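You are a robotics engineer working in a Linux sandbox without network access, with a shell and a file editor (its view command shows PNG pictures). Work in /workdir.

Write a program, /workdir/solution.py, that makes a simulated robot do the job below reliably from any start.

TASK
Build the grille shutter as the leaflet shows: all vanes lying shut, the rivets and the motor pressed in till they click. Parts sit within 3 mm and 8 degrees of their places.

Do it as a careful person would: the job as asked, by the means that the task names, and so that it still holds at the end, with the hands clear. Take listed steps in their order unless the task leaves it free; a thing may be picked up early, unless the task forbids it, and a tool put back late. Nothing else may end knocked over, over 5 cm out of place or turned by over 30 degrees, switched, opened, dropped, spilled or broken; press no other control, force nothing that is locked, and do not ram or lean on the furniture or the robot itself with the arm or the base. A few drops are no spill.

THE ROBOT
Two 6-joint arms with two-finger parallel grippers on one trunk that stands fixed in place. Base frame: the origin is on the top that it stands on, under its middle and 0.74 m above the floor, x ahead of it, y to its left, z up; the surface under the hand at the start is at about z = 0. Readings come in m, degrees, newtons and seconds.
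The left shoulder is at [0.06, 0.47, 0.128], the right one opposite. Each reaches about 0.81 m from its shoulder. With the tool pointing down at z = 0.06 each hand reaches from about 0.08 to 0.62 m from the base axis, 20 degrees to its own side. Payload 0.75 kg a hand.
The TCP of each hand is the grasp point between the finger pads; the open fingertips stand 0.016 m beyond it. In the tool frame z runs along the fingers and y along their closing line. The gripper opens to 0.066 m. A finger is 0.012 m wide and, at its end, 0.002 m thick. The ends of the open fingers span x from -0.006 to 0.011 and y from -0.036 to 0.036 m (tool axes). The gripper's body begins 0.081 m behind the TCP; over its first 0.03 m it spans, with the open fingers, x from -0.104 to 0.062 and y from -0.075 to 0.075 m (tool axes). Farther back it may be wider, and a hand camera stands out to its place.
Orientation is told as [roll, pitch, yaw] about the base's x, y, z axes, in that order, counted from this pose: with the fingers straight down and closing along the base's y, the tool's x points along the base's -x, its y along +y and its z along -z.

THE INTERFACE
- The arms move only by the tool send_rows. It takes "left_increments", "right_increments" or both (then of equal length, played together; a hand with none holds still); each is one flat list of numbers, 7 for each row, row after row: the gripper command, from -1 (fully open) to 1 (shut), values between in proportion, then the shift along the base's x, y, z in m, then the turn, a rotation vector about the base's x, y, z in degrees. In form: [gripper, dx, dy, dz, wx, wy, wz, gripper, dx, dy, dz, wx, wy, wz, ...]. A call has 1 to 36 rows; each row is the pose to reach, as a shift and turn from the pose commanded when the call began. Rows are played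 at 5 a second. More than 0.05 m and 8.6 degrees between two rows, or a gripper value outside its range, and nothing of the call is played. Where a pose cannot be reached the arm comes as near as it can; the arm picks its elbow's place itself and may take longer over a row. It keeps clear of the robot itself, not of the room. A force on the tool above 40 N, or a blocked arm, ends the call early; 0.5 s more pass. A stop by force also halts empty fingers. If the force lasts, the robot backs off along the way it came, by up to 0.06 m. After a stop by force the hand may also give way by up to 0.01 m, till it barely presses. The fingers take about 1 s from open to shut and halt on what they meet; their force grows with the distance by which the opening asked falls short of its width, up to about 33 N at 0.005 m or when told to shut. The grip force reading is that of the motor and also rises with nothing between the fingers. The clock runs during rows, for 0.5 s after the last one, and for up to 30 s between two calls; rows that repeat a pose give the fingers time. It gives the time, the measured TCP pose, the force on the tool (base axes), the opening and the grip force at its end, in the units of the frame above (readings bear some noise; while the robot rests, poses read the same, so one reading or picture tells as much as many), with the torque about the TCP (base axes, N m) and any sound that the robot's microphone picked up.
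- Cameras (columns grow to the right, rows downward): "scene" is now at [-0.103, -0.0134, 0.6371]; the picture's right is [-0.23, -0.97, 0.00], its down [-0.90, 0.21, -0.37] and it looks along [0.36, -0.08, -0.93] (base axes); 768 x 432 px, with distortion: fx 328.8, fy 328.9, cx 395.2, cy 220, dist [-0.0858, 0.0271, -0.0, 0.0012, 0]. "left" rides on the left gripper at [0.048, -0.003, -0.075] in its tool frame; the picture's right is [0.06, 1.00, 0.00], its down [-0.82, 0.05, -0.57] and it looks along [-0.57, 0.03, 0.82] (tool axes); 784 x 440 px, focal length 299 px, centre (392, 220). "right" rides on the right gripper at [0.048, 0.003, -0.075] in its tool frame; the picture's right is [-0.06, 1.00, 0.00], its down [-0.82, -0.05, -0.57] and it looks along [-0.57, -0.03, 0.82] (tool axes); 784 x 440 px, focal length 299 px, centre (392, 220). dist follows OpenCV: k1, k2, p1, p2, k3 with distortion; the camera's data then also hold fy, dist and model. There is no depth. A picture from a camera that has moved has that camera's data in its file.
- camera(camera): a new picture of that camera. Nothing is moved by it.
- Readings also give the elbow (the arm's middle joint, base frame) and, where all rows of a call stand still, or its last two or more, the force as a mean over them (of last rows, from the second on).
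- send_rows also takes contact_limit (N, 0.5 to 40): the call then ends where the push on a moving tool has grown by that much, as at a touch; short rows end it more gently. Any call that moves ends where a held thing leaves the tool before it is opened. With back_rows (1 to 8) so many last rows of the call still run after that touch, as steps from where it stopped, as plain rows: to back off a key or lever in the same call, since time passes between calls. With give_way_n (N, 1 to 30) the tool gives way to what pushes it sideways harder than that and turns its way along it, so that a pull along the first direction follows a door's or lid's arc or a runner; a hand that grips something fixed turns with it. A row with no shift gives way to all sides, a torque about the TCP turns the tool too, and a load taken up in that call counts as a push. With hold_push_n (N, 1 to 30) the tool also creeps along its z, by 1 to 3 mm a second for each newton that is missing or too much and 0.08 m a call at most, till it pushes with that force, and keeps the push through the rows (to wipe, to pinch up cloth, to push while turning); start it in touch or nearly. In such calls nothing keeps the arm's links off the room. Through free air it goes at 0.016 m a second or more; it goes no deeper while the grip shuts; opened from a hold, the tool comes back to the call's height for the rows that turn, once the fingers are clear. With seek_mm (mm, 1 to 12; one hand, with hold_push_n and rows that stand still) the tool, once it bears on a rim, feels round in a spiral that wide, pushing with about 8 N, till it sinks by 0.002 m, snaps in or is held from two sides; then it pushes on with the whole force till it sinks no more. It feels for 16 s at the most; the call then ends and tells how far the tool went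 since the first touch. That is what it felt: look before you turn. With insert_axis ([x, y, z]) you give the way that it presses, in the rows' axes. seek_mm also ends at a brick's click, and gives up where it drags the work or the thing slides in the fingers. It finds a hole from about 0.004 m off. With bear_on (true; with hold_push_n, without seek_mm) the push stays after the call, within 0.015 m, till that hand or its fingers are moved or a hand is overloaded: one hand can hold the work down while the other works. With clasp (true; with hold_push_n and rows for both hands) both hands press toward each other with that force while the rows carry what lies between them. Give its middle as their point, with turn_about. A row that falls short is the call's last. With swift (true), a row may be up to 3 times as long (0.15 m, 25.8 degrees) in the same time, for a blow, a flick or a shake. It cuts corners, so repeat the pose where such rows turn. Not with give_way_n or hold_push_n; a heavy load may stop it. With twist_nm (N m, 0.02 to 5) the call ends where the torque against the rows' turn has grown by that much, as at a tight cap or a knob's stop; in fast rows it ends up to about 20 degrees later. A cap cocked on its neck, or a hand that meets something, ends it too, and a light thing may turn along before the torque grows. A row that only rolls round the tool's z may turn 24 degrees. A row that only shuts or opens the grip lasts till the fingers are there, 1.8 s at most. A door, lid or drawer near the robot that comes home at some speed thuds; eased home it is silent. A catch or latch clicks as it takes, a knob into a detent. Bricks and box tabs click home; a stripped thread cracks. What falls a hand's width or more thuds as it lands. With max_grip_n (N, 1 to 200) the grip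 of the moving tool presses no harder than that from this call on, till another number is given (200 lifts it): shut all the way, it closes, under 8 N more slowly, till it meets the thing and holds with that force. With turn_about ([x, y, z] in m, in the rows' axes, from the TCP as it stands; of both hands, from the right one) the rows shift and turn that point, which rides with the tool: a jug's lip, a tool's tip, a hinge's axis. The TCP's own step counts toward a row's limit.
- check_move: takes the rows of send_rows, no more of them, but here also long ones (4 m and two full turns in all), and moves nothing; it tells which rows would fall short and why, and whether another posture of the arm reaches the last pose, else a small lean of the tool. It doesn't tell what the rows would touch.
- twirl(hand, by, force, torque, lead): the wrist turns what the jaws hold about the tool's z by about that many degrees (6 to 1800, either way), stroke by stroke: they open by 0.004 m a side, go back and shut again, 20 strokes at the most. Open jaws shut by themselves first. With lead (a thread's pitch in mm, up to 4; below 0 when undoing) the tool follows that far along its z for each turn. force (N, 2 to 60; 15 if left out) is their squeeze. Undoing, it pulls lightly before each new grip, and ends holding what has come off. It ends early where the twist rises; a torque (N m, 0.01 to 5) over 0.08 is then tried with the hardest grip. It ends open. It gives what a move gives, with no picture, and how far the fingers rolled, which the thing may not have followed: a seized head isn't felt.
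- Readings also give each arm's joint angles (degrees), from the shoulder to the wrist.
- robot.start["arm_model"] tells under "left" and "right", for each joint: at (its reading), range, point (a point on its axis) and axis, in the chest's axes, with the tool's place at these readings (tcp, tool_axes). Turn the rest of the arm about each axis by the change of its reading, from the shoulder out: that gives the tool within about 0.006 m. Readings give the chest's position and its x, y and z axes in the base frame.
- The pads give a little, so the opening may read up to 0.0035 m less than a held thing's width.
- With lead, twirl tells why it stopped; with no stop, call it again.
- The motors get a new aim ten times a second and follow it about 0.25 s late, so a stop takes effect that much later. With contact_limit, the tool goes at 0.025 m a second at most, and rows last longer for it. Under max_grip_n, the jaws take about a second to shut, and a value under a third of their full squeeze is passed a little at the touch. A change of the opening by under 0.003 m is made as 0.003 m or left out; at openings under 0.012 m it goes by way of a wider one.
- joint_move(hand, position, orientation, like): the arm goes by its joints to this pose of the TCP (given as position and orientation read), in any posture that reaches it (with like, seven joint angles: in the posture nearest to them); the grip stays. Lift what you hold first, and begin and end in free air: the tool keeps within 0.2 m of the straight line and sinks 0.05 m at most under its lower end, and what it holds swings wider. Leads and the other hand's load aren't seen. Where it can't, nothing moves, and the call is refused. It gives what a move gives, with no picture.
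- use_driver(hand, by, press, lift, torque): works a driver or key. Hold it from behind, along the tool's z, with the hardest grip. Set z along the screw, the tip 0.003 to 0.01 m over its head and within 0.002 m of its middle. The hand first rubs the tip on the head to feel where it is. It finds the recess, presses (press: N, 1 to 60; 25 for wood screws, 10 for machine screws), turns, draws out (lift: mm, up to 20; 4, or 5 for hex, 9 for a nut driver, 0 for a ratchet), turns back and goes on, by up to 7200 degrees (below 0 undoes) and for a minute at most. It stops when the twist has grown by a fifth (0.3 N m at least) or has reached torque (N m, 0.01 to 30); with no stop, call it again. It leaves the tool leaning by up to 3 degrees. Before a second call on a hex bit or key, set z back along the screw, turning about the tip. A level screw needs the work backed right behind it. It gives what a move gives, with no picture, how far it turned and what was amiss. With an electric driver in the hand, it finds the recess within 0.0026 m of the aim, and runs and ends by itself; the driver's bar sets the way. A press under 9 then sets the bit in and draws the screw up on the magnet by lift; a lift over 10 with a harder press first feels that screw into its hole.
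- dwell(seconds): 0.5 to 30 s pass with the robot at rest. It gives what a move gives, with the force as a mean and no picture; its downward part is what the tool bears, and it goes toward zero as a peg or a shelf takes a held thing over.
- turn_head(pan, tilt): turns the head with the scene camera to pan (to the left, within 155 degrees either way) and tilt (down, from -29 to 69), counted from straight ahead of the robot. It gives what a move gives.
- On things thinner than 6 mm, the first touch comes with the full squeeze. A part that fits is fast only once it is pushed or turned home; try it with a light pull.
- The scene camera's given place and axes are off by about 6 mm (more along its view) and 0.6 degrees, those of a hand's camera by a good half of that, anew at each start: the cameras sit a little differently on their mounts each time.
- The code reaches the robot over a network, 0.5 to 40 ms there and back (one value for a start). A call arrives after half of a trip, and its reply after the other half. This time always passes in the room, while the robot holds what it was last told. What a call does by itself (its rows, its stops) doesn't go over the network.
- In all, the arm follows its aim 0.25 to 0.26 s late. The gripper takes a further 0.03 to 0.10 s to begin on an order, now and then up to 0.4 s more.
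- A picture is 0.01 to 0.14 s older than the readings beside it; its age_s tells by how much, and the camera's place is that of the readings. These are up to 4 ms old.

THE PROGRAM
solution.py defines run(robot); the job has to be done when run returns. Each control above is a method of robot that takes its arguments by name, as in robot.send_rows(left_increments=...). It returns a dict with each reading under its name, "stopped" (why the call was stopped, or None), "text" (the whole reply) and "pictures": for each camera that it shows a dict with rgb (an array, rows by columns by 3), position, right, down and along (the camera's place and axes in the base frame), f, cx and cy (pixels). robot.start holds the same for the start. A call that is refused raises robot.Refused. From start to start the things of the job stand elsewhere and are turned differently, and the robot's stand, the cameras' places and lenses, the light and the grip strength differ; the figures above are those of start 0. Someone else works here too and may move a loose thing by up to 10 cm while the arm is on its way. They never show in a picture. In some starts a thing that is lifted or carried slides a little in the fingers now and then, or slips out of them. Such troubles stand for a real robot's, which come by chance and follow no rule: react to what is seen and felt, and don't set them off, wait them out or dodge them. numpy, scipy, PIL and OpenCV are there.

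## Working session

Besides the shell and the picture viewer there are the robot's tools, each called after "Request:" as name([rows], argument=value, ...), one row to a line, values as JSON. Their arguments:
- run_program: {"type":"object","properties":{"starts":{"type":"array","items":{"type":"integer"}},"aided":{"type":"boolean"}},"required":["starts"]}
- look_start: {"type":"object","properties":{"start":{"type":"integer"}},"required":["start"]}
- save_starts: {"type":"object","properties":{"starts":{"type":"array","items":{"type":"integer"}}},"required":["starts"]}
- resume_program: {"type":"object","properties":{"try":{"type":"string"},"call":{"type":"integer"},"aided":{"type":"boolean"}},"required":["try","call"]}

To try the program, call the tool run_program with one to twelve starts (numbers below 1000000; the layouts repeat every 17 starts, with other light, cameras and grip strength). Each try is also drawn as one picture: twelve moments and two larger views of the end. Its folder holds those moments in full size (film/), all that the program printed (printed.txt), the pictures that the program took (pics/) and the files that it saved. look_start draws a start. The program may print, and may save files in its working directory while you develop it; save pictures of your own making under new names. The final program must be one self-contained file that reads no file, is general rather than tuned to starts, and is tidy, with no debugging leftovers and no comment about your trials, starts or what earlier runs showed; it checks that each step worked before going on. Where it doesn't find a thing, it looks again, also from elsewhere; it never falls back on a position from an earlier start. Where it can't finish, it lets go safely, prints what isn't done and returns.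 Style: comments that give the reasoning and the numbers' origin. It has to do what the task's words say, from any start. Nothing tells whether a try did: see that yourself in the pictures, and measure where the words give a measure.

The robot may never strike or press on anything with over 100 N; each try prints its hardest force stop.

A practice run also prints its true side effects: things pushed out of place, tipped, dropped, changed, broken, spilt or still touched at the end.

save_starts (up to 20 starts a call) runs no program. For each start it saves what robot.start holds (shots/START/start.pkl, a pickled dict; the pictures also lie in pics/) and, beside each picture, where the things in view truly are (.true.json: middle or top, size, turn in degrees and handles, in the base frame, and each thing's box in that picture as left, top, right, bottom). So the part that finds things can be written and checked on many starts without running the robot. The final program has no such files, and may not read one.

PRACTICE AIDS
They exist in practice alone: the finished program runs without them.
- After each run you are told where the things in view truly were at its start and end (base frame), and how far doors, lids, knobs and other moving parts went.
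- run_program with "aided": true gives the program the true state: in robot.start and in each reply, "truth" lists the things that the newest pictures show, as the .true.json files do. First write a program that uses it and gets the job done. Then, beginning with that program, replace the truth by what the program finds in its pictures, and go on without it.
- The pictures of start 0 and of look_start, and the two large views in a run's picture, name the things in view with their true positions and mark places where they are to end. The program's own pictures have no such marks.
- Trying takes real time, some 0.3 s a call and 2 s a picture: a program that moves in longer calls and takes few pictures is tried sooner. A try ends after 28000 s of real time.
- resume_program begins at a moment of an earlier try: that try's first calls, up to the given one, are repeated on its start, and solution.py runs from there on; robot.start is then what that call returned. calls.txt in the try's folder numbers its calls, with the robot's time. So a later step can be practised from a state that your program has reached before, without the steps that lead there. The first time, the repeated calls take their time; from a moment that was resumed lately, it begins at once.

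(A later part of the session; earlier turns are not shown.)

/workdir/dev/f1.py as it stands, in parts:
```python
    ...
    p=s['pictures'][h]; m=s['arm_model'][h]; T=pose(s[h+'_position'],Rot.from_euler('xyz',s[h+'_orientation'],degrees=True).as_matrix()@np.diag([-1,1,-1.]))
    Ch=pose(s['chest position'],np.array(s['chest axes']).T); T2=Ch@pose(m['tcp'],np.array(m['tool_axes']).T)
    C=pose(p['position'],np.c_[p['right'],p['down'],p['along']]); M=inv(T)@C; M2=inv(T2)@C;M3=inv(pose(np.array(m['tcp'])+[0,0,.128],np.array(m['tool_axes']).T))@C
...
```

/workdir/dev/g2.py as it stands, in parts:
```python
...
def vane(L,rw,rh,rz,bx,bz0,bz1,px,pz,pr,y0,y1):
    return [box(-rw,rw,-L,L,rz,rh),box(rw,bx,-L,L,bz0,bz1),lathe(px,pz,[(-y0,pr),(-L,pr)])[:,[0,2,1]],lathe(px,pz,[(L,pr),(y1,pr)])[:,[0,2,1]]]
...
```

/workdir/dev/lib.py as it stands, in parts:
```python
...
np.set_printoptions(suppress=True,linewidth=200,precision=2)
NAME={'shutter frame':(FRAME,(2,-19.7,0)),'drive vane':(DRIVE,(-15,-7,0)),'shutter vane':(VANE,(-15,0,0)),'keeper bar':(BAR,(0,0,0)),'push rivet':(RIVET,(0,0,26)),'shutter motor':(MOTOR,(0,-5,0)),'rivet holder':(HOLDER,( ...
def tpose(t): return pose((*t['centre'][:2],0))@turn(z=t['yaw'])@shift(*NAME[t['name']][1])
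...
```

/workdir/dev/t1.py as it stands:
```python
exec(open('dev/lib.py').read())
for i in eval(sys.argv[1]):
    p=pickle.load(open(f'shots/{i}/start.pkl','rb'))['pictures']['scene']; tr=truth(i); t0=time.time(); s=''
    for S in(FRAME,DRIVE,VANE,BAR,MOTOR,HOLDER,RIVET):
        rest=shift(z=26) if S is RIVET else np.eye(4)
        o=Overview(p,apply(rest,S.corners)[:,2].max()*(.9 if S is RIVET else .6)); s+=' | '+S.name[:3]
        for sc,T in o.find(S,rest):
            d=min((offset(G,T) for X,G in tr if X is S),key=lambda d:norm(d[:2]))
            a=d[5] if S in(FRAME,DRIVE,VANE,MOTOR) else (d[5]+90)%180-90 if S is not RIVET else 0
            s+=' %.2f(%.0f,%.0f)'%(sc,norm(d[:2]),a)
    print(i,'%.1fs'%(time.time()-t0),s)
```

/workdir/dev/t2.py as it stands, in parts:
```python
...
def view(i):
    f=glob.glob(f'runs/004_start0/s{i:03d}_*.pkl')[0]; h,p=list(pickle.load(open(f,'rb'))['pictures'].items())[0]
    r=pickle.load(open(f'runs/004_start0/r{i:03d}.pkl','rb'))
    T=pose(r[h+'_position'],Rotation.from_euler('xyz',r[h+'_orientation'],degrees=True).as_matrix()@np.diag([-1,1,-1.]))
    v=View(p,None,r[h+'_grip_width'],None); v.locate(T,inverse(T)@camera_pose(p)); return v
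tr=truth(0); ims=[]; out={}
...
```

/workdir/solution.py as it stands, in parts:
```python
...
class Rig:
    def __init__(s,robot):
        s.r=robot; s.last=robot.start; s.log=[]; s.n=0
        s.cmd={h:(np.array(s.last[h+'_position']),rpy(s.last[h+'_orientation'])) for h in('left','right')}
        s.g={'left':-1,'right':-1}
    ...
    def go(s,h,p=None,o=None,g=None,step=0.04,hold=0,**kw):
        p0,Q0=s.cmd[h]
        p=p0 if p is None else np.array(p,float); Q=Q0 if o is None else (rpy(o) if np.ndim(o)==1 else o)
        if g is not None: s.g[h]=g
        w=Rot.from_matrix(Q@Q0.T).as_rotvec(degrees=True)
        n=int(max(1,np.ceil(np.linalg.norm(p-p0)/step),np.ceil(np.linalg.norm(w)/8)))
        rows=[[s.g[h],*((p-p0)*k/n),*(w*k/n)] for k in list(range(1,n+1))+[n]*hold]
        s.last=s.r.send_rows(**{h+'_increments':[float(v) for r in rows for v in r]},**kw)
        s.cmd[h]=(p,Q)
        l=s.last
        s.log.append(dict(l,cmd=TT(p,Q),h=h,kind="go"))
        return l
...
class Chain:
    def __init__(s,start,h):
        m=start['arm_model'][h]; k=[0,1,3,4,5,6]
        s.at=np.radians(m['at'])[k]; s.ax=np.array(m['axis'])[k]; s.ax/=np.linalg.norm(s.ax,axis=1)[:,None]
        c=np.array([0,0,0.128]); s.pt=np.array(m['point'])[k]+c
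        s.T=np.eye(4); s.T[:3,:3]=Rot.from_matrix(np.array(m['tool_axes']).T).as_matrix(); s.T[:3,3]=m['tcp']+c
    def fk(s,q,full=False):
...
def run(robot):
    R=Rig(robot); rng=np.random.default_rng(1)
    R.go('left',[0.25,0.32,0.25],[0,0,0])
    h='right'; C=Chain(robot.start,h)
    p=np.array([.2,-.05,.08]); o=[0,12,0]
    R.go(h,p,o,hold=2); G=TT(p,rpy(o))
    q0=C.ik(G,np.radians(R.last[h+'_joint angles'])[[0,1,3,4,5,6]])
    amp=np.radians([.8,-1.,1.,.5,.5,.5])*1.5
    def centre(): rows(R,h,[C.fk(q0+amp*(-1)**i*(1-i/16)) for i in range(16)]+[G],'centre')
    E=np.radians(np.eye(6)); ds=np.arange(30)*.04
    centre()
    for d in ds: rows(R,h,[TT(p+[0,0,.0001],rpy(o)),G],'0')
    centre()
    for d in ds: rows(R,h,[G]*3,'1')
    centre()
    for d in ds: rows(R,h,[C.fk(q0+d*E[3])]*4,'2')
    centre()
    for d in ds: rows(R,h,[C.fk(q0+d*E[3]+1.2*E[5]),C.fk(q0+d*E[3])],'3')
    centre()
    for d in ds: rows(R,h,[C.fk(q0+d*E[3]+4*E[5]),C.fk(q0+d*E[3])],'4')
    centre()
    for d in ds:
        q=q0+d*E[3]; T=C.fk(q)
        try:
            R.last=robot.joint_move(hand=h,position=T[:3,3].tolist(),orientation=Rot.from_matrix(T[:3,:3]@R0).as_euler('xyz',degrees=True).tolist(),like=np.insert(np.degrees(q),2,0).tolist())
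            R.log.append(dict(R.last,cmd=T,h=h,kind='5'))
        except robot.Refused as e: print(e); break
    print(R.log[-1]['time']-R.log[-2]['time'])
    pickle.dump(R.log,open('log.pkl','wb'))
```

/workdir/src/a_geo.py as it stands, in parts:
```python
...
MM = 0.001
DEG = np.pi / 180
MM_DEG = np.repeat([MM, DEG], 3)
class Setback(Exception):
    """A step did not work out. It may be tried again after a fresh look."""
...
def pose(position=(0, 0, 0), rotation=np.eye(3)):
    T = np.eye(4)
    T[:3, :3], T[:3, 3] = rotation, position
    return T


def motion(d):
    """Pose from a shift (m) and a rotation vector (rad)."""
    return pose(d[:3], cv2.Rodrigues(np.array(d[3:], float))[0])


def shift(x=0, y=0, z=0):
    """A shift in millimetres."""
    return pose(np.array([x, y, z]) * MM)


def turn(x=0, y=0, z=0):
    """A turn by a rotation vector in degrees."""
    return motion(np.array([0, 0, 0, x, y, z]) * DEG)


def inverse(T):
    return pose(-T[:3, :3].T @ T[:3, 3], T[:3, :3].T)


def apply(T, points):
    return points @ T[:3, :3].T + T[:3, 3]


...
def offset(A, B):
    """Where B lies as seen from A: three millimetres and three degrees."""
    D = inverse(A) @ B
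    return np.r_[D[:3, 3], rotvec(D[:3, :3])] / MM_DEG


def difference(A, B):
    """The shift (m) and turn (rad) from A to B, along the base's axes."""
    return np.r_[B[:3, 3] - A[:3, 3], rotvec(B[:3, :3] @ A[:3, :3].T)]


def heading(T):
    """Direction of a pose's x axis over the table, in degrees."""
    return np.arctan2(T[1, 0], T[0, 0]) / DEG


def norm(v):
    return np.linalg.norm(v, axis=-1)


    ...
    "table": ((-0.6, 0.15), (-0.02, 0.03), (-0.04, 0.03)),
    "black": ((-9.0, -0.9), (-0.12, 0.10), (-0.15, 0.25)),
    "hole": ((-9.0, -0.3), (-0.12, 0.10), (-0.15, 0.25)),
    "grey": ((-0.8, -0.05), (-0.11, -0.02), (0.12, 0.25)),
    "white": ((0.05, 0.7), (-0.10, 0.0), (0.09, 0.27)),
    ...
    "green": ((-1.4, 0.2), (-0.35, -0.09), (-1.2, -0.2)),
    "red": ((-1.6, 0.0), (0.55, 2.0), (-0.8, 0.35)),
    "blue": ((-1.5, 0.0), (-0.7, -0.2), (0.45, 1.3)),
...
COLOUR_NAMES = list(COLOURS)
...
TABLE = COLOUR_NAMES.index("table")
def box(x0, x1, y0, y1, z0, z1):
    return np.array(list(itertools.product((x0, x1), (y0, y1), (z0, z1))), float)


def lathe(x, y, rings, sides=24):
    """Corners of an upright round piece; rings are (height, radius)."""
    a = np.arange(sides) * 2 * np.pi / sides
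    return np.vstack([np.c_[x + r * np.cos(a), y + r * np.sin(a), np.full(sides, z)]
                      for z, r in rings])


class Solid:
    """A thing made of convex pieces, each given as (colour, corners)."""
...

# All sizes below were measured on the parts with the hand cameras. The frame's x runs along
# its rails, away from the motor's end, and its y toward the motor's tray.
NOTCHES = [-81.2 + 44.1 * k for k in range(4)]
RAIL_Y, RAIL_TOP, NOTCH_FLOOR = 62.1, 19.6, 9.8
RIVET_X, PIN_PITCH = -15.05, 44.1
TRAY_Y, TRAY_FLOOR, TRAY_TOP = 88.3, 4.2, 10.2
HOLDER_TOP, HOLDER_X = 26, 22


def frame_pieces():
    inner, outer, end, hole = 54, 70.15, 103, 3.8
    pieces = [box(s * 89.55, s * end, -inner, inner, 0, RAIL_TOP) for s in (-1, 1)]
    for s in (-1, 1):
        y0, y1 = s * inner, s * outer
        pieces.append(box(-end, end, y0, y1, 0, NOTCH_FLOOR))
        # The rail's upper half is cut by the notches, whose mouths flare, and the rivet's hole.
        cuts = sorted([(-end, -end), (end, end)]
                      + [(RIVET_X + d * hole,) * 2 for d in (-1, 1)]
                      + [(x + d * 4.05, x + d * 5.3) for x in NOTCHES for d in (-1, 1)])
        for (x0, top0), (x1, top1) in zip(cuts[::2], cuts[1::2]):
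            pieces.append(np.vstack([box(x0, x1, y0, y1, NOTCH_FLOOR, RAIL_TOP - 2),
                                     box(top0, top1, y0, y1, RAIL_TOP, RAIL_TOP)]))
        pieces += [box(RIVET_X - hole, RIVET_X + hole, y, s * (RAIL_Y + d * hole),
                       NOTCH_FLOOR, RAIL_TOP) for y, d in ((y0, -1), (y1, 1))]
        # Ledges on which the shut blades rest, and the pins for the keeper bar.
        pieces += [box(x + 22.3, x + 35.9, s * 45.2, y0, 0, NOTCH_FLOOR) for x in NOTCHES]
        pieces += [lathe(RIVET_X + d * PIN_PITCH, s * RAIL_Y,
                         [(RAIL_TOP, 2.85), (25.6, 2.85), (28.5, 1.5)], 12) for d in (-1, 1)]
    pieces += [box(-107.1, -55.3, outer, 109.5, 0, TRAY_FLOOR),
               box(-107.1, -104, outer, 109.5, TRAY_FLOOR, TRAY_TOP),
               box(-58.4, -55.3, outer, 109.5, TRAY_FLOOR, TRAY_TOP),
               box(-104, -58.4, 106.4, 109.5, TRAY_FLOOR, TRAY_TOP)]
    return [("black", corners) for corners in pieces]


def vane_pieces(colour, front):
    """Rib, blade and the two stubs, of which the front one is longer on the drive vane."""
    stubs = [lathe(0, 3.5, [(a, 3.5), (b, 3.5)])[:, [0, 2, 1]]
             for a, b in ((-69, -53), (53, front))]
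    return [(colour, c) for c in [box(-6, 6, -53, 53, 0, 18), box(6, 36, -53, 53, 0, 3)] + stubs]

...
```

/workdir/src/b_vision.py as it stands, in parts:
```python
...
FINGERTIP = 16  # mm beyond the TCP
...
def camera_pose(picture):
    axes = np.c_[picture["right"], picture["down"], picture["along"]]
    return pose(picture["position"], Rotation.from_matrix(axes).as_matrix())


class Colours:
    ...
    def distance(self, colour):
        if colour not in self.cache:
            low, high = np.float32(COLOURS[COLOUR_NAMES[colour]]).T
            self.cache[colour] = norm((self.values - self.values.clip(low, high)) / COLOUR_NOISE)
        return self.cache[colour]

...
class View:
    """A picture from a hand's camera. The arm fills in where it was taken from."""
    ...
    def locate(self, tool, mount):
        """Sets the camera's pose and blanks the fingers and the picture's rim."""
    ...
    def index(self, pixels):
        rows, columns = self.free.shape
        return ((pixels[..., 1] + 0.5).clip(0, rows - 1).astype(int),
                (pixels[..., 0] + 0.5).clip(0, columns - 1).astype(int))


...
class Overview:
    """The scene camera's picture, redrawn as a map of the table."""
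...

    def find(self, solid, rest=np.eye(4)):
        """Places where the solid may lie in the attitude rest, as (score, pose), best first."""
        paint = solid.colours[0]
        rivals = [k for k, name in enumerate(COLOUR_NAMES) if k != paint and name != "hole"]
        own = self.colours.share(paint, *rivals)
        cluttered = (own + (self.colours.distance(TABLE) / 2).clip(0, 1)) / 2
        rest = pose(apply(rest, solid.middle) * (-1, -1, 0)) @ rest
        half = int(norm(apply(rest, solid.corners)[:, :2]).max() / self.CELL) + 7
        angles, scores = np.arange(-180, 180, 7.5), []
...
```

View /workdir/dev/a.png

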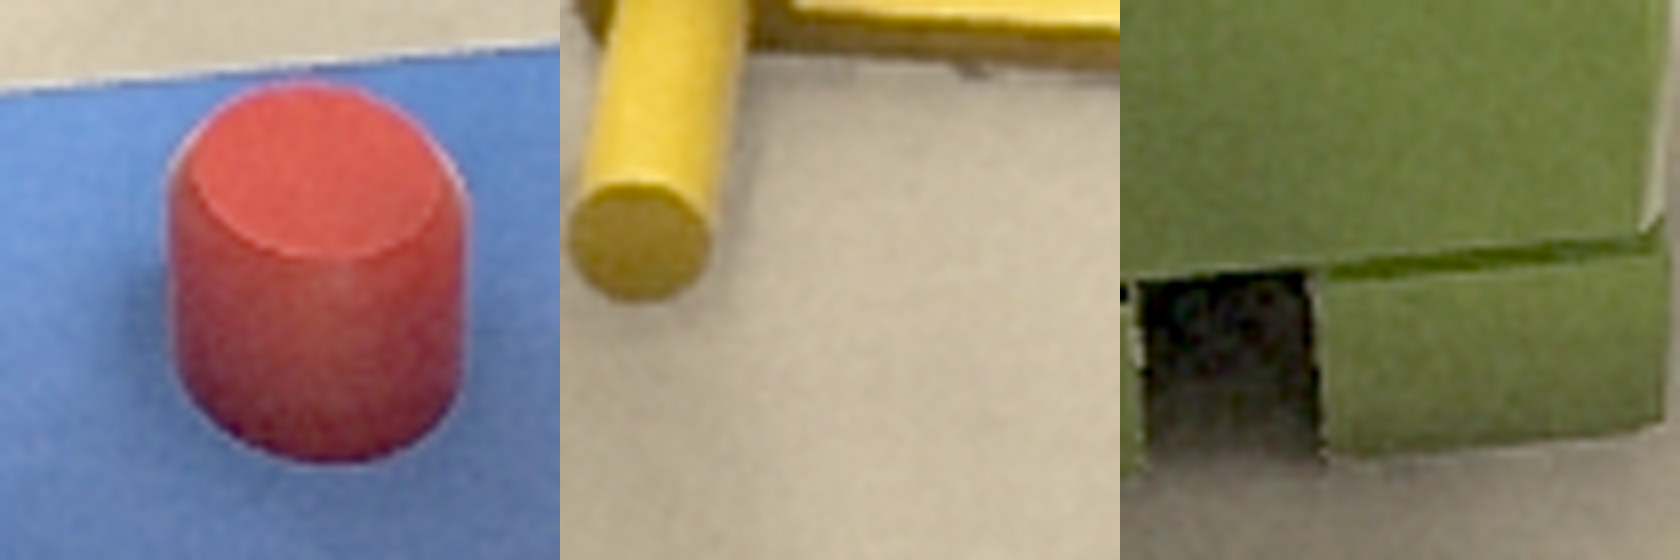

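```bash
cd /workdir && python - <<'E'
s=open('src/a_geo.py').read()
i=s.index('# All sizes below')
s=s[:i]+'''# All sizes below were measured on the parts with the hand cameras. The frame's x runs along
# its rails, away from the motor's end, and its y toward the motor's tray.
PITCH = 44
NOTCHES = [-81 + PITCH * k for k in range(4)]
RAIL_Y, RAIL_TOP, NOTCH_FLOOR, PIN_TOP = 62, 19.6, 9.8, 28.5
RIVET_X, END_BAR_X = -15, 96
TRAY_Y, TRAY_FLOOR, TRAY_TOP = 88.1, 4.2, 10.2
BAR_TOP, STEM, HOLDER_TOP = 12, 20, 26


def frame_pieces():
    inner, outer, end, hole = 53.9, 70, 102.8, 3.8
    pieces = [box(s * 89.3, s * end, -inner, inner, 0, RAIL_TOP) for s in (-1, 1)]
    for s in (-1, 1):
        y0, y1 = s * inner, s * outer
        pieces.append(box(-end, end, y0, y1, 0, NOTCH_FLOOR))
        # The rail's upper half is cut by the notches, whose mouths flare, and the rivet's hole.
        cuts = sorted([(-end, -end), (end, end)]
                      + [(RIVET_X + d * hole,) * 2 for d in (-1, 1)]
                      + [(x + d * 4, x + d * 5.3) for x in NOTCHES for d in (-1, 1)])
        for (x0, top0), (x1, top1) in zip(cuts[::2], cuts[1::2]):
            pieces.append(np.vstack([box(x0, x1, y0, y1, NOTCH_FLOOR, RAIL_TOP - 2),
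                                     box(top0, top1, y0, y1, RAIL_TOP, RAIL_TOP)]))
        pieces += [box(RIVET_X - hole, RIVET_X + hole, y, s * (RAIL_Y + d * hole),
                       NOTCH_FLOOR, RAIL_TOP) for y, d in ((y0, -1), (y1, 1))]
        # Ledges on which the shut blades rest, and the pins for the keeper bar.
        pieces += [box(x + 22.2, x + 35.8, s * 45.1, y0, 0, NOTCH_FLOOR) for x in NOTCHES]
        pieces += [lathe(RIVET_X + d * PITCH, s * RAIL_Y,
                         [(RAIL_TOP, 2.85), (25.6, 2.85), (PIN_TOP, 1.5)], 12) for d in (-1, 1)]
    pieces += [box(-106.8, -55.2, outer, 109.2, 0, TRAY_FLOOR),
               box(-106.8, -103.8, outer, 109.2, TRAY_FLOOR, TRAY_TOP),
               box(-58.2, -55.2, outer, 109.2, TRAY_FLOOR, TRAY_TOP),
               box(-103.8, -58.2, 106.2, 109.2, TRAY_FLOOR, TRAY_TOP)]
    return [("black", corners) for corners in pieces]


def vane_pieces(colour, front):
    """Rib, blade and the two stubs, of which the front one is longer on the drive vane."""
    stubs = [lathe(0, 3.5, [(a, 3.5), (b, 3.5)])[:, [0, 2, 1]]
             for a, b in ((-69, -53), (53, front))]
    rib, blade = box(-6, 6, -53, 53, 1.2, 18), box(6, 36, -53, 53, 1.2, 4)
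    return [(colour, corners) for corners in (rib, blade, *stubs)]


FRAME = Solid("frame", frame_pieces(), 3)
DRIVE = Solid("drive vane", vane_pieces("yellow", 83))
VANE = Solid("vane", vane_pieces("grey", 69))
BAR = Solid("keeper bar", [("white", box(-80, 80, -8, 8, 0, BAR_TOP))]
            + [("hole", lathe(x, 0, [(-0.02, r), (BAR_TOP + 0.02, r)]))
               for x, r in ((-PITCH, 3.55), (0, 4.2), (PITCH, 3.55))])
RIVET = Solid("rivet", [("red", lathe(0, 0, [(0, 8), (9.5, 8), (12, 6.7)])),
                        ("red", lathe(0, 0, [(-STEM, 2), (3 - STEM, 3.5), (0, 3.5)]))], 1)
MOTOR = Solid("motor", [
    ("green", np.vstack([box(-22, 22, -15.5, 15.5, 15.5, 34.5), box(-20.5, 20.5, -17, 17, 15.5, 34.5),
                         box(-20.5, 20.5, -15.5, 15.5, 14, 36)])),
    ("green", box(-22, -4.5, -17, 17, 1.8, 14)),
    ("green", box(4.5, 22, -17, 17, 1.8, 14)),
    ("black", box(-4.5, 4.5, 0, 16, 1.8, 14)),
    ("black", box(-8.8, 8.8, 17, 28.7, 18.5, 29.3)),
    ("white", box(-17, 17, -10, 10, 35, 36.02))], 1.5)
# As much of the holder as lies round one rivet, in the rivet's axes.
SOCKET = Solid("holder", [("blue", box(-20, 20, -20, 20, -HOLDER_TOP, 0))])


'''
open('src/a_geo.py','w').write(s)
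s=open('src/b_vision.py').read()
i=s.index('    def find(self, solid')
s=s[:i]+'''    def find(self, solid, rest):
        """Places where the solid may lie in the attitude rest, as (score, pose), best first."""
        def share(name):
            # Seen from afar under the lamps, the black frame shines as light as a grey vane.
            alike = {name, "hole", "grey" if name == "black" else name}
            return self.colours.share(COLOUR_NAMES.index(name), *(
                k for k, rival in enumerate(COLOUR_NAMES) if rival not in alike))

        shares = {k: share(COLOUR_NAMES[k]) for k in set(solid.colours)}
        cluttered = (shares[solid.colours[0]] + (self.colours.distance(TABLE) / 2).clip(0, 1)) / 2
        rest = pose(apply(rest, solid.middle) * (-1, -1, 0)) @ rest
        extent = abs(apply(rest, solid.corners)[:, :2]).max(0)
        half = int(norm(extent) / self.CELL) + 7
        angles, scores = np.arange(-180, 180, 7.5), []
        for angle in angles:
            paint = np.zeros((2 * half + 1, 2 * half + 1), np.uint8)
            for corners, colour in zip(solid.pieces, solid.colours):
                cells = apply(turn(z=angle) @ rest, corners)[:, 1::-1] / self.CELL + half
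                hull = cv2.convexHull((cells * 8).round().astype(np.int32))
                cv2.fillConvexPoly(paint, hull, colour, shift=3)
            # A thing has its own colours inside and mostly bare table in a ring around it.
            body = np.float32(paint != TABLE)
            ring = cv2.dilate(body, np.ones((11, 11))) - cv2.dilate(body, np.ones((5, 5)))
            scores.append(sum(cv2.filter2D(shares[k], -1, (paint == k) / body.sum())
                              for k in shares) - cv2.filter2D(cluttered, -1, ring / ring.sum()))
        best, which = np.max(scores, axis=0), np.argmax(scores, axis=0)
        # Bins and the leaflet's drawings, farther out, have the parts' colours too.
        best[self.places[..., 0] > 0.42] = 0
        found = []
        while best.max() > 0.25 and len(found) < 6:
            cell = np.unravel_index(best.argmax(), self.SIZE)
            place = pose((*self.places[cell], 0)) @ turn(z=angles[which[cell]])
            found.append((best[cell], place @ rest))
            apart = abs((self.places - place[:2, 3]) @ place[:2, :2])
            best[(apart < 1.7 * extent).all(2)] = 0
        return found


'''
open('src/b_vision.py','w').write(s)
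s=open('src/a_geo.py').read().replace('"black": ((-9.0, -0.9)','"black": ((-9.0, -0.8)').replace('"grey": ((-0.8, -0.05)','"grey": ((-0.7, -0.05)').replace('"red": ((-1.6, 0.0), (0.55, 2.0)','"red": ((-1.6, 0.05), (0.4, 2.0)');open('src/a_geo.py','w').write(s)
E
sed -i "s/,'rivet holder':(HOLDER,(0,0,0))//" dev/lib.py; sed -i 's/HOLDER,//' dev/t1.py
cat > src/c_arm.py <<'E'
# --------------------------------------------------------------------------------- moving

DOWN = pose(rotation=np.diag([-1.0, 1.0, -1.0]))
JOINTS = [0, 1, 3, 4, 5, 6]  # the readings list a seventh joint that these arms do not have
# How far a joint's aim has to lead before friction lets it move, and its N m per radian.
DEAD_BAND = np.array([0.3, 0.6, 0.45, 0.1, 0.15, 0.25]) * DEG
STIFFNESS = np.array([43, 265, 227, 10, 37, 10])
STRAIGHTEST_ELBOW = 24 * DEG  # the arm is stretched out at a reading of 11 degrees
BERTH = 0.17                  # kept from the post and the arm's foot, for hand and load to turn


def raised(T, millimetres):
    return shift(z=millimetres) @ T


def between(A, B, t):
    d = difference(A, B) * t
    return pose(A[:3, 3] + d[:3], motion(d)[:3, :3] @ A[:3, :3])


class Arm:
    """One arm with its camera. Its poses are true ones: readings corrected by joint offsets."""

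    def __init__(self, robot, side):
        self.robot, self.side = robot, side
        self.sign = 1 if side == "left" else -1
        model, chest = robot.start["arm_model"][side], (0, 0, robot.start["chest position"][2])
        self.home = np.radians(model["at"])[JOINTS]
        self.limits = np.radians(model["range"])[JOINTS]
        self.limits[2, 0] = STRAIGHTEST_ELBOW
        self.axes = np.array(model["axis"])[JOINTS]
        self.axes /= norm(self.axes)[:, None]
        self.pivots = np.array(model["point"])[JOINTS] + chest
        self.shoulder = self.pivots[1, :2]
        self.home_tool = pose(np.add(model["tcp"], chest),
                              Rotation.from_matrix(np.transpose(model["tool_axes"])).as_matrix())
        self.stated_mount = inverse(self.home_tool) @ camera_pose(robot.start["pictures"][side])
        self.mount, self.offsets = self.stated_mount, np.zeros(6)
        self.joints, self.aim = self.home, self.home
        self.grip, self.opening = -1.0, robot.start[side + "_grip_width"]
        self.table_hue = None
        self.reply = robot.start

    def forward(self, joints):
        """The tool's pose and Jacobian at these joint angles."""
        T, axes, pivots = np.eye(4), [], []
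        for axis, pivot, angle in zip(self.axes, self.pivots, joints - self.home):
            axes.append(T[:3, :3] @ axis)
            pivots.append(apply(T, pivot))
            R = cv2.Rodrigues(axis * angle)[0]
            T = T @ pose(pivot - R @ pivot, R)
        T = T @ self.home_tool
        return T, np.c_[np.cross(axes, T[:3, 3] - pivots), axes].T

    def solve(self, target, joints):
        """Joint angles near the given ones that put the tool at the target."""
        for _ in range(40):
            T, J = self.forward(joints)
            step = np.linalg.lstsq(J, difference(T, target), rcond=None)[0]
            joints = joints + step / max(1, abs(step).max() / 0.3)
            if abs(step).max() < 1e-4:
                return joints
        raise Setback(f"a pose is out of the {self.side} arm's reach")

    def joints_for(self, target, near=None):
        """The joint readings at which the tool truly is at the target."""
        joints = self.solve(target, self.home if near is None else near) - self.offsets
        joints = (joints + np.pi) % (2 * np.pi) - np.pi
        if (joints < self.limits[:, 0] + DEG).any() or (joints > self.limits[:, 1] - DEG).any():
            raise Setback(f"a pose is beyond the {self.side} arm's joint limits")
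        return joints

    @property
    def tool(self):
        return self.forward(self.joints + self.offsets)[0]

    def rows(self, aims):
        start = self.forward(self.aim)[0]
        rows = [(self.grip, *difference(start, self.forward(aim)[0]) / np.repeat([1, DEG], 3))
                for aim in aims]
        return {self.side + "_increments": np.ravel(rows).tolist()}

    def play(self, aims, **options):
        """Sends joint aims as rows and reads where the arm got to."""
        for i in range(0, len(aims), 36):
            batch = aims[i:i + 36]
            self.reply = reply = self.robot.send_rows(**self.rows(batch), **options)
            angles = Rotation.from_euler("xyz", reply[self.side + "_orientation"], degrees=True)
            read = pose(reply[self.side + "_position"], angles.as_matrix()) @ DOWN
            self.joints = self.solve(read, np.radians(reply[self.side + "_joint angles"])[JOINTS])
            self.opening, self.aim = reply[self.side + "_grip_width"], batch[-1]
            trouble = reply["stopped"] or next((k for k in reply if "out of reach" in k), None)
            if trouble:
                self.aim = self.joints
                raise Setback(trouble)

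    def path(self, targets, stride):
        """Joint readings along straight lines through the targets, stride mm a row at most."""
        path, here = [self.joints], self.tool
        for target in targets:
            d = difference(here, target) / MM_DEG
            count = int(max(norm(d[:3]) / stride, norm(d[3:]) / 7)) + 1
            for k in range(count):
                path.append(self.joints_for(between(here, target, (k + 1) / count), path[-1]))
            here = target
        return path[1:]

    def lead(self, path):
        """Aims that run ahead of a path by each joint's dead band, in the way that it turns."""
        aims, last = [], self.joints
        slack = ((self.aim - last) / DEAD_BAND).clip(-1, 1)
        for joints in path:
            slack = (slack + (joints - last) / (0.08 * DEG)).clip(-1, 1)
            aims.append(joints + slack * DEAD_BAND)
            last = joints
        return aims

    def move(self, *targets, stride=30, touching=False):
        """Moves in straight lines. In free air, lag beyond the dead band is sag, and is kept."""
        if not touching:
            self.aim = self.joints + (self.aim - self.joints).clip(-DEAD_BAND, DEAD_BAND)
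        self.play(self.lead(self.path(targets, stride)))

    def settle(self, target, tolerance):
        """Corrects until the fingertips are within the tolerance (tool axes; mm and degrees).

        The joints stick and jump, so each correction lands a little at random; the demand is
        eased step by step so that the last landing is one of the better ones.
        """
        tips = shift(z=FINGERTIP)
        for k in range(25):
            miss = offset(target @ tips, self.tool @ tips)
            if (abs(miss) < np.multiply(tolerance, 1 + (k / 14) ** 2)).all():
                return
            self.move(between(self.tool, target, 0.75))
        raise Setback(f"the {self.side} hand does not get to its place")

    def route(self, target, height):
        """Waypoints up to a height, round the post and the arm's own foot, and to the target."""
        def clear(T):
            place = T[:3, 3].copy()
            for centre in (np.zeros(2), self.shoulder):
                away = place[:2] - centre
                place[:2] = centre + away * max(1, BERTH / norm(away))
            return pose(place, T[:3, :3])

        start, end = (raised(T, max(0, height - T[2, 3] / MM)) for T in (self.tool, target))
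        d = difference(start, end) / MM_DEG
        if norm(d[:2]) < 50 and norm(d[3:]) < 20:
            return [start, end, target]
        first, last = self.joints_for(start, self.joints), self.joints_for(end)
        way = []
        for t in np.linspace(0, 1, 5):
            # Turning as the joints would keeps the wrist within its range.
            rotation = self.forward(first + t * (last - first) + self.offsets)[0][:3, :3]
            way.append(clear(pose(between(clear(start), clear(end), t)[:3, 3], rotation)))
        return [start, *way, end, target]

    def travel(self, target, height=100):
        self.move(*self.route(target, height))

    def reaches(self, *targets):
        """Whether the arm gets to the first pose and on to the others, clear of the robot."""
        try:
            way = self.route(targets[0], 100) + list(targets[1:])
            aims = [self.joints_for(T) for T in way]
            return "fall short" not in self.robot.check_move(**self.rows(aims))["text"]
        except (Setback, self.robot.Refused):
            return False

    def park(self):
        """Beside the work, out of the other arm's way and the scene camera's."""
        place = pose((0.26, 0.36 * self.sign, 0.2)) @ DOWN
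        if norm(difference(self.tool, place)[:3]) > 0.04:
            self.travel(place, 120)

    def set_opening(self, millimetres):
        """Takes effect with the next move."""
        self.grip = 1 - millimetres / 33

    def fingers(self, millimetres):
        self.set_opening(millimetres)
        self.play([self.aim] * 3)

    def look(self):
        picture = self.robot.camera(camera=self.side)["pictures"][self.side]
        self.joints = self.solve(camera_pose(picture) @ inverse(self.stated_mount), self.joints)
        view = View(picture, self.joints, self.opening, self.table_hue)
        view.locate(self.tool, self.mount)
        return view

    def sighting(self, point, yaw, inward, forward, distance):
        """A pose that shows a point above the fingertips, leaning toward shoulder and front."""
        T = turn(x=-self.sign * inward) @ turn(y=forward) @ turn(z=-self.sign * yaw) @ DOWN
        return pose(point - apply(T @ self.mount @ turn(x=18), np.array([0, 0, distance]))) @ T

    def calibrate(self, sightings, frame):
        """Finds the joint offsets and camera mount at which all (view, fit)s show one frame."""
        seen = [(view.joints, inverse(view.camera) @ found.pose,
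                 # No view is trusted to better than 0.3 mm and 0.1 degrees.
                 np.linalg.cholesky(np.linalg.inv(
                     np.linalg.inv(found.information + np.eye(6))
                     + np.diag(np.repeat([0.3, 0.1], 3) * MM_DEG) ** 2)).T)
                for view, found in sightings]
        # Expected sizes: joint offsets, the mount's error, the scene camera's error.
        scale = np.r_[np.full(6, 2.5 * DEG), np.repeat([3, 0.4], 3) * MM_DEG,
                      6 * MM, 6 * MM, 4 * DEG]

        def unpack(x):
            x = x * scale
            return (x[:6], self.stated_mount @ motion(x[6:12]),
                    frame @ motion([x[12], x[13], 0, 0, 0, x[14]]))

        def residuals(x):
            offsets, mount, place = unpack(x)
            return np.concatenate([x] + [
                weight @ (offset(place, self.forward(joints + offsets)[0] @ mount @ M) * MM_DEG)
                for joints, M, weight in seen])

        self.offsets, self.mount, place = unpack(
            least_squares(residuals, np.zeros(15), loss="soft_l1", f_scale=2).x)
        for (view, found), (_, M, _) in zip(sightings, seen):
            view.locate(self.forward(view.joints + self.offsets)[0], self.mount)
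            found.pose = view.camera @ M
        return place


E
cat > src/d_job.py <<'E'
# -------------------------------------------------------------------------------- the job

# A tool pointing down on a part, closing along the part's x, with its camera on the -y side.
ACROSS = turn(z=90) @ DOWN
CARRY = 55  # mm of air under a carried part; the tallest thing passed is 44 mm high


def pinch(x, y, z, yaw=0):
    """The tool's pose on a part, with the fingertips at this point of it."""
    return shift(x, y, z + FINGERTIP) @ turn(z=yaw) @ ACROSS


@dataclass(eq=False)
class Part:
    name: str
    solid: Solid
    side: str          # the arm on whose side it lies
    seat: np.ndarray   # its pose in the frame
    grip: np.ndarray
    width: float       # mm between the fingers
    entry: float       # mm above its seat at which it first meets the work
    pressed: bool = False


PARTS = [
    *(Part(f"vane {k + 1}", VANE if k else DRIVE, "left", shift(x, 0, NOTCH_FLOOR),
           pinch(0, -14, 9), 12, RAIL_TOP - NOTCH_FLOOR) for k, x in enumerate(NOTCHES)),
    *(Part(f"{name} keeper bar", BAR, "right", shift(RIVET_X, y, RAIL_TOP),
           pinch(8, 0, 3, 90), 16, PIN_TOP - RAIL_TOP)
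      for name, y in (("far", RAIL_Y), ("near", -RAIL_Y))),
    *(Part(f"{name} rivet", RIVET, "right", shift(RIVET_X, y, RAIL_TOP + BAR_TOP),
           pinch(0, 0, 2.5), 16, STEM, True) for name, y in (("far", RAIL_Y), ("near", -RAIL_Y))),
    Part("motor", MOTOR, "right", shift(NOTCHES[0], TRAY_Y, TRAY_FLOOR), pinch(0, 0, 18), 44,
         13, True),
]


class Job:
    def __init__(self, robot):
        self.robot = robot
        self.arms = {side: Arm(robot, side) for side in ("left", "right")}
        self.frame = None
        self.fitted = []

    def assembly(self):
        return [(FRAME, self.frame)] + [(part.solid, self.frame @ part.seat) for part in self.fitted]

    def survey(self, solid):
        for arm in self.arms.values():
            arm.park()
        rest = shift(z=HOLDER_TOP if solid is RIVET else 0)
        picture = self.robot.camera(camera="scene")["pictures"]["scene"]
        return Overview(picture, 0.8 * apply(rest, solid.corners)[:, 2].max()).find(solid, rest)

    def calibrate(self, arm):
        rough = self.frame = self.survey(FRAME)[0][1]
        sightings = []
        for spec in ((90, 10, 0, 0.28), (90, 35, 0, 0.30), (170, 25, 0, 0.22), (135, 10, 15, 0.16),
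                     (45, 15, 30, 0.2), (0, 25, 10, 0.27), (0, 35, 0, 0.17), (0, 8, 0, 0.16)):
            target = arm.sighting(self.frame[:3, 3], *spec)
            if not arm.reaches(target):
                continue
            arm.travel(target, 0)
            view = arm.look()
            found = fit(view, FRAME, self.frame, (18, 18, 12, 3, 3, 5))
            if found.quality > 0.6:
                sightings.append((view, found))
                self.frame = arm.calibrate(sightings, rough)
        arm.table_hue = np.median([view.colours.hue for view, _ in sightings], axis=0)

    def fetch(self, part, arm):
        T = self.survey(part.solid)[0][1]
        if part.solid is BAR and T[1, 0] > 0:
            T = T @ turn(z=180)
        if part.solid in (RIVET, MOTOR):
            T = T @ turn(z=-90 - heading(T))
        arm.set_opening(66)
        arm.travel(raised(T @ part.grip, 70))
        view = arm.look()
        def around(T): return [(SOCKET, T)] if part.solid is RIVET else []
        found = max((fit(view, part.solid, T @ turn(z=a), (12, 12, 2, 1, 1, 10 if part.solid is not RIVET else .01), around(T))
                     for a in (range(0, 360, 30) if part.solid is MOTOR else [0])), key=lambda f: f.quality)
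        T = found.pose
        arm.set_opening(part.width + 20)
        depth = (part.solid.corners[:, 2].max() - part.grip[2, 3]) / MM + FINGERTIP
        arm.move(raised(T @ part.grip, depth + 10))
        arm.settle(raised(T @ part.grip, depth + 8), (2, 2, 3, 1, 1, 1))
        T = fit(arm.look(), part.solid, T, (3, 3, 1.5, .5, .5, 2 if part.solid is not RIVET else .01), around(T)).pose
        arm.move(raised(T @ part.grip, 1), stride=8)
        arm.settle(T @ part.grip, (.8, .8, .7, .6, .6, .8))
        arm.fingers(0)
        held = inverse(arm.tool) @ T
        arm.move(raised(arm.tool, 30), raised(arm.tool, CARRY), stride=12)
        return self.in_hand(part, arm.look(), held)

    def in_hand(self, part, view, held):
        spread = np.r_[abs(held[:3, :3].T) @ (3, 1.5, 2), abs(held[:3, :3].T) @ (1, 3, 1)]
        if part.solid is RIVET:
            spread[5] = 0.01
        return inverse(view.tool) @ fit(view, part.solid, view.tool @ held, spread, self.assembly()).pose

    def place(self, part, arm, held):
        def target(height):
            return raised(self.frame @ part.seat @ inverse(held), height)
        arm.travel(target(part.entry + 22), arm.tool[2, 3] / MM)
        for height, spread in ((22, (5, 5, 2, .4, .4, 2)), (4, (1.5, 1.5, 1, .2, .2, .5))):
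            arm.settle(target(part.entry + height), (2, 2, 2, 1, 1, 1))
            view = arm.look()
            self.frame = fit(view, FRAME, self.frame, spread, self.assembly()[1:] + [(part.solid, view.tool @ held)]).pose
            held = self.in_hand(part, view, held)
        arm.settle(target(part.entry + 2.5), (.35, .6, 1.2, .5, .5, .3))
        arm.move(target(2.5 if part.solid is DRIVE else 0), stride=4)
        if part.pressed:
            base = arm.aim
            push = -arm.forward(arm.joints)[1][2] / STIFFNESS
            for force in (8, 16, 24, 30):
                arm.play([base + push * (force - k) for k in (4, 2, 0)])
                if "click" in arm.reply["text"]:
                    break
            arm.play([(arm.aim + arm.joints) / 2, arm.joints])
        self.in_hand(part, arm.look(), held)
        arm.fingers(part.width + 10)
        arm.move(raised(arm.tool, 25), stride=8)
        arm.set_opening(66)
        arm.move(raised(arm.tool, 20))
        view = arm.look()
        self.fitted.append(part)
        self.frame = fit(view, FRAME, self.frame, (3, 3, 1, .3, .3, 1), self.assembly()[1:]).pose
        found = fit(view, part.solid, self.frame @ part.seat, (2, 2, 3, 2, 2, 2), self.assembly()[:-1])
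        print(part.name, offset(self.frame @ part.seat, found.pose).round(1))


def run(robot):
    job = Job(robot)
    robot.turn_head(pan=0, tilt=68)
    for side, arm in job.arms.items():
        job.calibrate(arm)
        for part in PARTS:
            if part.side == side:
                job.place(part, arm, job.fetch(part, arm))
E
cat > src/z_debug.py <<'E'


# ======== DEBUG
import pickle as _pk, sys as _sys, traceback as _tb, time as _time
np.set_printoptions(suppress=True,linewidth=250,precision=2)
_L=[]; _N=[0,0]; _F=[]
def _log(*a): _L.append(' '.join(str(x) for x in a))
def _who():
    f=_sys._getframe(2); s=[]
    while f and f.f_code.co_name!='run':
        if f.f_code.co_name[0] not in '<_': s.append(f.f_code.co_name)
        f=f.f_back
    return '<'.join(s[:3])
_fit=fit
def _fit2(view,solid,guess,spread,others=(),**k):
    r=_fit(view,solid,guess,spread,others,**k)
    _log(f'   F{len(_F)} pic{view.n}',_who(),solid.name,'q%.2f'%r.quality,'d',offset(guess,r.pose),'at',r.pose[:3,3]*1e3,'%.1f'%heading(r.pose))
    _F.append(dict(n=view.n,side=view.side,tool=view.tool,camera=view.camera,opening=view.opening,hue=view.colours.hue,solid=solid.name,guess=guess,spread=spread,others=[(s.name,T) for s,T in others],pose=r.pose,q=r.quality,joints=view.joints,k=k))
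    return r
fit=_fit2
_look=Arm.look
def _look2(s):
    v=_look(s); v.n=_N[0]; v.side=s.side; return v
Arm.look=_look2
_play=Arm.play
def _play2(s,aims,**o):
    try: _play(s,aims,**o)
    finally:
        r=s.reply; T=s.tool
        ex={k:v for k,v in r.items() if not k.startswith(('left_','right_','chest','head')) and k not in('text','time','pictures','truth','arm_model') and v is not None}
        _log(f'c{_N[0]} t{r["time"]:.0f}',s.side[0],_who(),len(aims),(T[:3,3]*1e3).round(1),Rotation.from_matrix((T@DOWN)[:3,:3]).as_euler('xyz',degrees=True).round(1),'F',r[s.side+'_force'],'w%.1f'%(s.opening*1e3),r[s.side+'_grasp_force'],ex or '')
        _P.append(dict(n=_N[0],who=_who(),side=s.side,q=s.joints,aim=s.aim,aims=aims,F=r[s.side+'_force']+r[s.side+'_moment'],J=s.forward(s.joints)[1],T=T))
_P=[]
Arm.play=_play2
_cal=Arm.calibrate
def _cal2(s,si,fr):
    p=_cal(s,si,fr); _log('  CAL',s.offsets/DEG,s.mount[:3,3]*1e3,'rms',np.sqrt(np.mean([offset(p,f.pose)**2 for v,f in si],0))); return p
Arm.calibrate=_cal2
_find=Overview.find
def _find2(s,solid,*a,**k):
    r=_find(s,solid,*a,**k); _log('  SURVEY',_N[0],solid.name,[('%.2f'%c,*(T[:2,3]*1e3).round().tolist(),round(heading(T))) for c,T in r]); return r
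Overview.find=_find2
class _R:
    def __init__(s,r): s.r=r; s.start=r.start; s.Refused=r.Refused
    def __getattr__(s,k):
        def f(**a):
            _N[0]+=1; r=getattr(s.r,k)(**a)
            if k=='check_move' and 'fall short' in r['text']: _log('  CHECK',r['text'][:200])
            return r
        return f
_print=print
def print(*a): _print(*a); _log('PRINT',*a)
_run=run
def run(robot):
    try: _run(_R(robot))
    except Exception: print(_tb.format_exc()[-900:])
    finally:
        _print('calls',_N[0],'cpu %.0f'%_time.process_time())
        open('log.txt','w').write('\n'.join(_L)+'\n'); _pk.dump((_F,_P),open('fits.pkl','wb'))
E
cat > dev/build.sh <<'E'
cd /workdir; if [ "$1" = final ]; then cat src/[a-y]_*.py > solution.py; else cat src/[a-z]_*.py $1 > solution.py; fi; python -c "import ast;ast.parse(open('solution.py').read())"
E
sh dev/build.sh; python dev/t1.py "[0,4,6,10,14,27]"
```

```text
0 6.4s  | fra 0.88(10,0) | dri 0.96(9,2) 0.46(680,-20) | van 0.96(10,2) 0.86(6,-0) 0.79(7,-2) 0.42(159,-103) 0.41(154,-103) 0.40(163,-68) | kee 0.82(11,-3) 0.71(9,2) 0.47(393,-6) 0.36(669,-63) 0.33(390,76) 0.31(598,4) | mot 0.43(12,-180) 0.33(276,-15) 0.33(343,165) 0.32(322,165) 0.31(147,-22) 0.30(272,165) | riv 0.46(9,0) 0.44(10,0)
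4 6.5s  | fra 0.85(8,0) | dri 0.90(11,2) 0.50(656,2) 0.39(706,-111) 0.31(702,-88) 0.26(49,-74) 0.26(58,-96) | van 0.95(3,-1) 0.92(12,5) 0.89(5,2) 0.44(334,-91) 0.42(143,89) 0.40(164,-65) | kee 0.85(1,2) 0.83(3,-3) 0.38(238,19) 0.35(291,-86) 0.35(448,-56) 0.33(395,4) | mot 0.44(1,-8) 0.32(342,-16) 0.31(205,149) 0.31(297,-16) 0.31(61,-1) 0.29(163,157) | riv 0.41(7,0) 0.40(8,0)
6 6.6s  | fra 0.78(6,-4) | dri 0.97(3,0) 0.51(676,-90) 0.48(652,8) 0.26(55,98) 0.26(62,-90) | van 0.91(3,-5) 0.82(6,4) 0.66(3,3) 0.46(146,-94) 0.42(142,108) 0.40(496,-72) | kee 0.76(5,-2) 0.66(2,2) 0.44(326,16) 0.38(554,-74) 0.27(504,16) | mot 0.44(9,-177) 0.32(352,10) 0.31(93,-20) 0.31(228,168) 0.27(245,168) 0.27(341,10) | riv 0.45(5,0) 0.44(6,0)
10 6.8s  | fra 0.90(7,2) | dri 0.87(9,-3) 0.47(715,-86) | van 0.97(8,-1) 0.93(5,4) 0.90(6,2) 0.49(540,-83) 0.43(115,-103) 0.41(190,97) | kee 0.88(13,0) 0.87(15,2) 0.45(285,16) 0.37(399,16) 0.26(337,-88) | mot 0.37(24,-174) 0.33(342,-9) 0.31(368,171) 0.29(347,-9) 0.29(206,-32) 0.28(217,-32) | riv 0.46(12,0) 0.46(12,0)
14 6.5s  | fra 0.79(7,2) | dri 0.90(9,0) 0.60(744,98) 0.26(54,-97) | van 0.96(9,-1) 0.80(11,3) 0.79(9,4) 0.41(152,-79) 0.41(186,-84) 0.40(545,-84) | kee 0.81(4,-4) 0.71(4,4) 0.35(333,-27) 0.34(343,48) 0.27(45,12) | mot 0.41(8,-9) 0.33(288,-174) 0.32(107,-1) 0.31(293,-174) 0.30(240,29) 0.29(284,-174) | riv 0.45(7,0) 0.43(5,0)
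27 6.5s  | fra 0.83(9,2) | dri 0.87(9,-3) 0.54(717,94) 0.25(36,56) | van 0.96(7,-1) 0.89(8,2) 0.88(12,4) 0.43(186,104) 0.42(122,-103) 0.40(543,-83) | kee 0.90(4,2) 0.89(3,0) 0.41(274,16) 0.32(337,-88) 0.29(398,2) 0.26(448,-66) | mot 0.44(8,-174) 0.33(354,-9) 0.32(378,171) 0.30(220,-32) 0.30(358,-9) 0.29(229,-32) | riv 0.45(3,0) 0.44(3,0)
```

Request:
run_program(starts=[12])

```text
start 12: the program ran to its end; ended at 335 s after 302 calls; force stops 1, the hardest at 42 N; side effects: sh keeper0 is still touched; picture: runs/012_start12/film.png
truly, at the start (base frame, m): shutter frame middle [0.189, -0.02, 0.015], turned -92.0 degrees; drive vane middle [0.229, 0.153, 0.009], turned -88.0 degrees; shutter vane middle [0.267, 0.27, 0.009], turned -109.0 degrees; shutter vane middle [0.024, 0.137, 0.009], turned -94.0 degrees; shutter vane middle [0.085, 0.255, 0.009], turned -62.0 degrees; keeper bar middle [0.043, -0.224, 0.006], turned -103.0 degrees; keeper bar middle [0.127, -0.227, 0.006], turned -93.0 degrees; push rivet middle [0.227, -0.231, 0.022], turned -105.0 degrees; push rivet middle [0.216, -0.273, 0.022], turned -105.0 degrees; shutter motor middle [0.303, -0.286, 0.018], turned -69.0 degrees; leaflet middle [0.475, -0.1, 0.133], turned -97.0 degrees; rivet holder middle [0.221, -0.252, 0.013], turned -105.0 degrees; parts bin middle [0.49, 0.45, 0.063], turned -93.0 degrees
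truly, at the end (base frame, m): shutter frame middle [0.163, -0.031, 0.015], turned -94.0 degrees; drive vane middle [0.155, 0.034, 0.02], turned -94.0 degrees; shutter vane middle [0.267, 0.27, 0.009], turned -109.0 degrees; shutter vane middle [0.139, -0.097, 0.02], turned -94.0 degrees; shutter vane middle [0.145, -0.01, 0.02], turned -94.0 degrees; keeper bar middle [0.205, -0.02, 0.026], turned -94.0 degrees; keeper bar middle [0.083, -0.012, 0.026], turned -94.0 degrees; push rivet middle [0.226, -0.232, 0.022], turned -105.0 degrees; push rivet middle [0.225, -0.028, 0.016], turned -83.0 degrees; shutter motor middle [0.303, -0.286, 0.018], turned -69.0 degrees; rivet holder middle [0.221, -0.254, 0.013], turned -105.0 degrees; leaflet middle [0.475, -0.1, 0.133], turned -97.0 degrees; parts bin middle [0.49, 0.45, 0.063], turned -93.0 degrees
vane 1 [ 0.5 -0.2 -0.   0.4 -0.3  0. ]
vane 2 [ 0.5  1.1 -0.5  0.  -1.2 -0. ]
vane 3 [-0.5 -0.  -0.2  0.   0.  -0.1]
vane 4 [ 0.   0.3  1.2 -1.7 -0.7 -0.3]
far keeper bar [ 0.8 -0.4  0.5  0.2 -0.2 -0. ]
near keeper bar [-0.2  0.1  1.1  0.  -0.3  0.1]
far rivet [ 4.2 -5.2 -4.4  0.8 -0.6  0. ]
ion.py", line 863, in run
    job.place(part, arm, job.fetch(part, arm))
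                         ~~~~~~~~~^^^^^^^^^^^
  File "solution.py", line 813, in fetch
    arm.settle(T @ part.grip, (.8, .8, .7, .6, .6, .8))
    ~~~~~~~~~~^^^^^^^^^^^^^^^^^^^^^^^^^^^^^^^^^^^^^^^^^
  File "solution.py", line 631, in settle
    self.move(between(self.tool, target, 0.75))
    ~~~~~~~~~^^^^^^^^^^^^^^^^^^^^^^^^^^^^^^^^^^
  File "solution.py", line 618, in move
    self.play(self.lead(self.path(targets, stride)))
    ~~~~~~~~~^^^^^^^^^^^^^^^^^^^^^^^^^^^^^^^^^^^^^^^
  File "solution.py", line 890, in _play2
    try: _play(s,aims,**o)
         ~~~~~^^^^^^^^^^^^
  File "solution.py", line 591, in play
    raise Setback(trouble)
<run_path>.Setback: stopped in row 1 (right hand): the force on the tool passed its limit at 42 N (the readings are from after the stop); the commanded pose is now the measured one

calls 302 cpu 27
```

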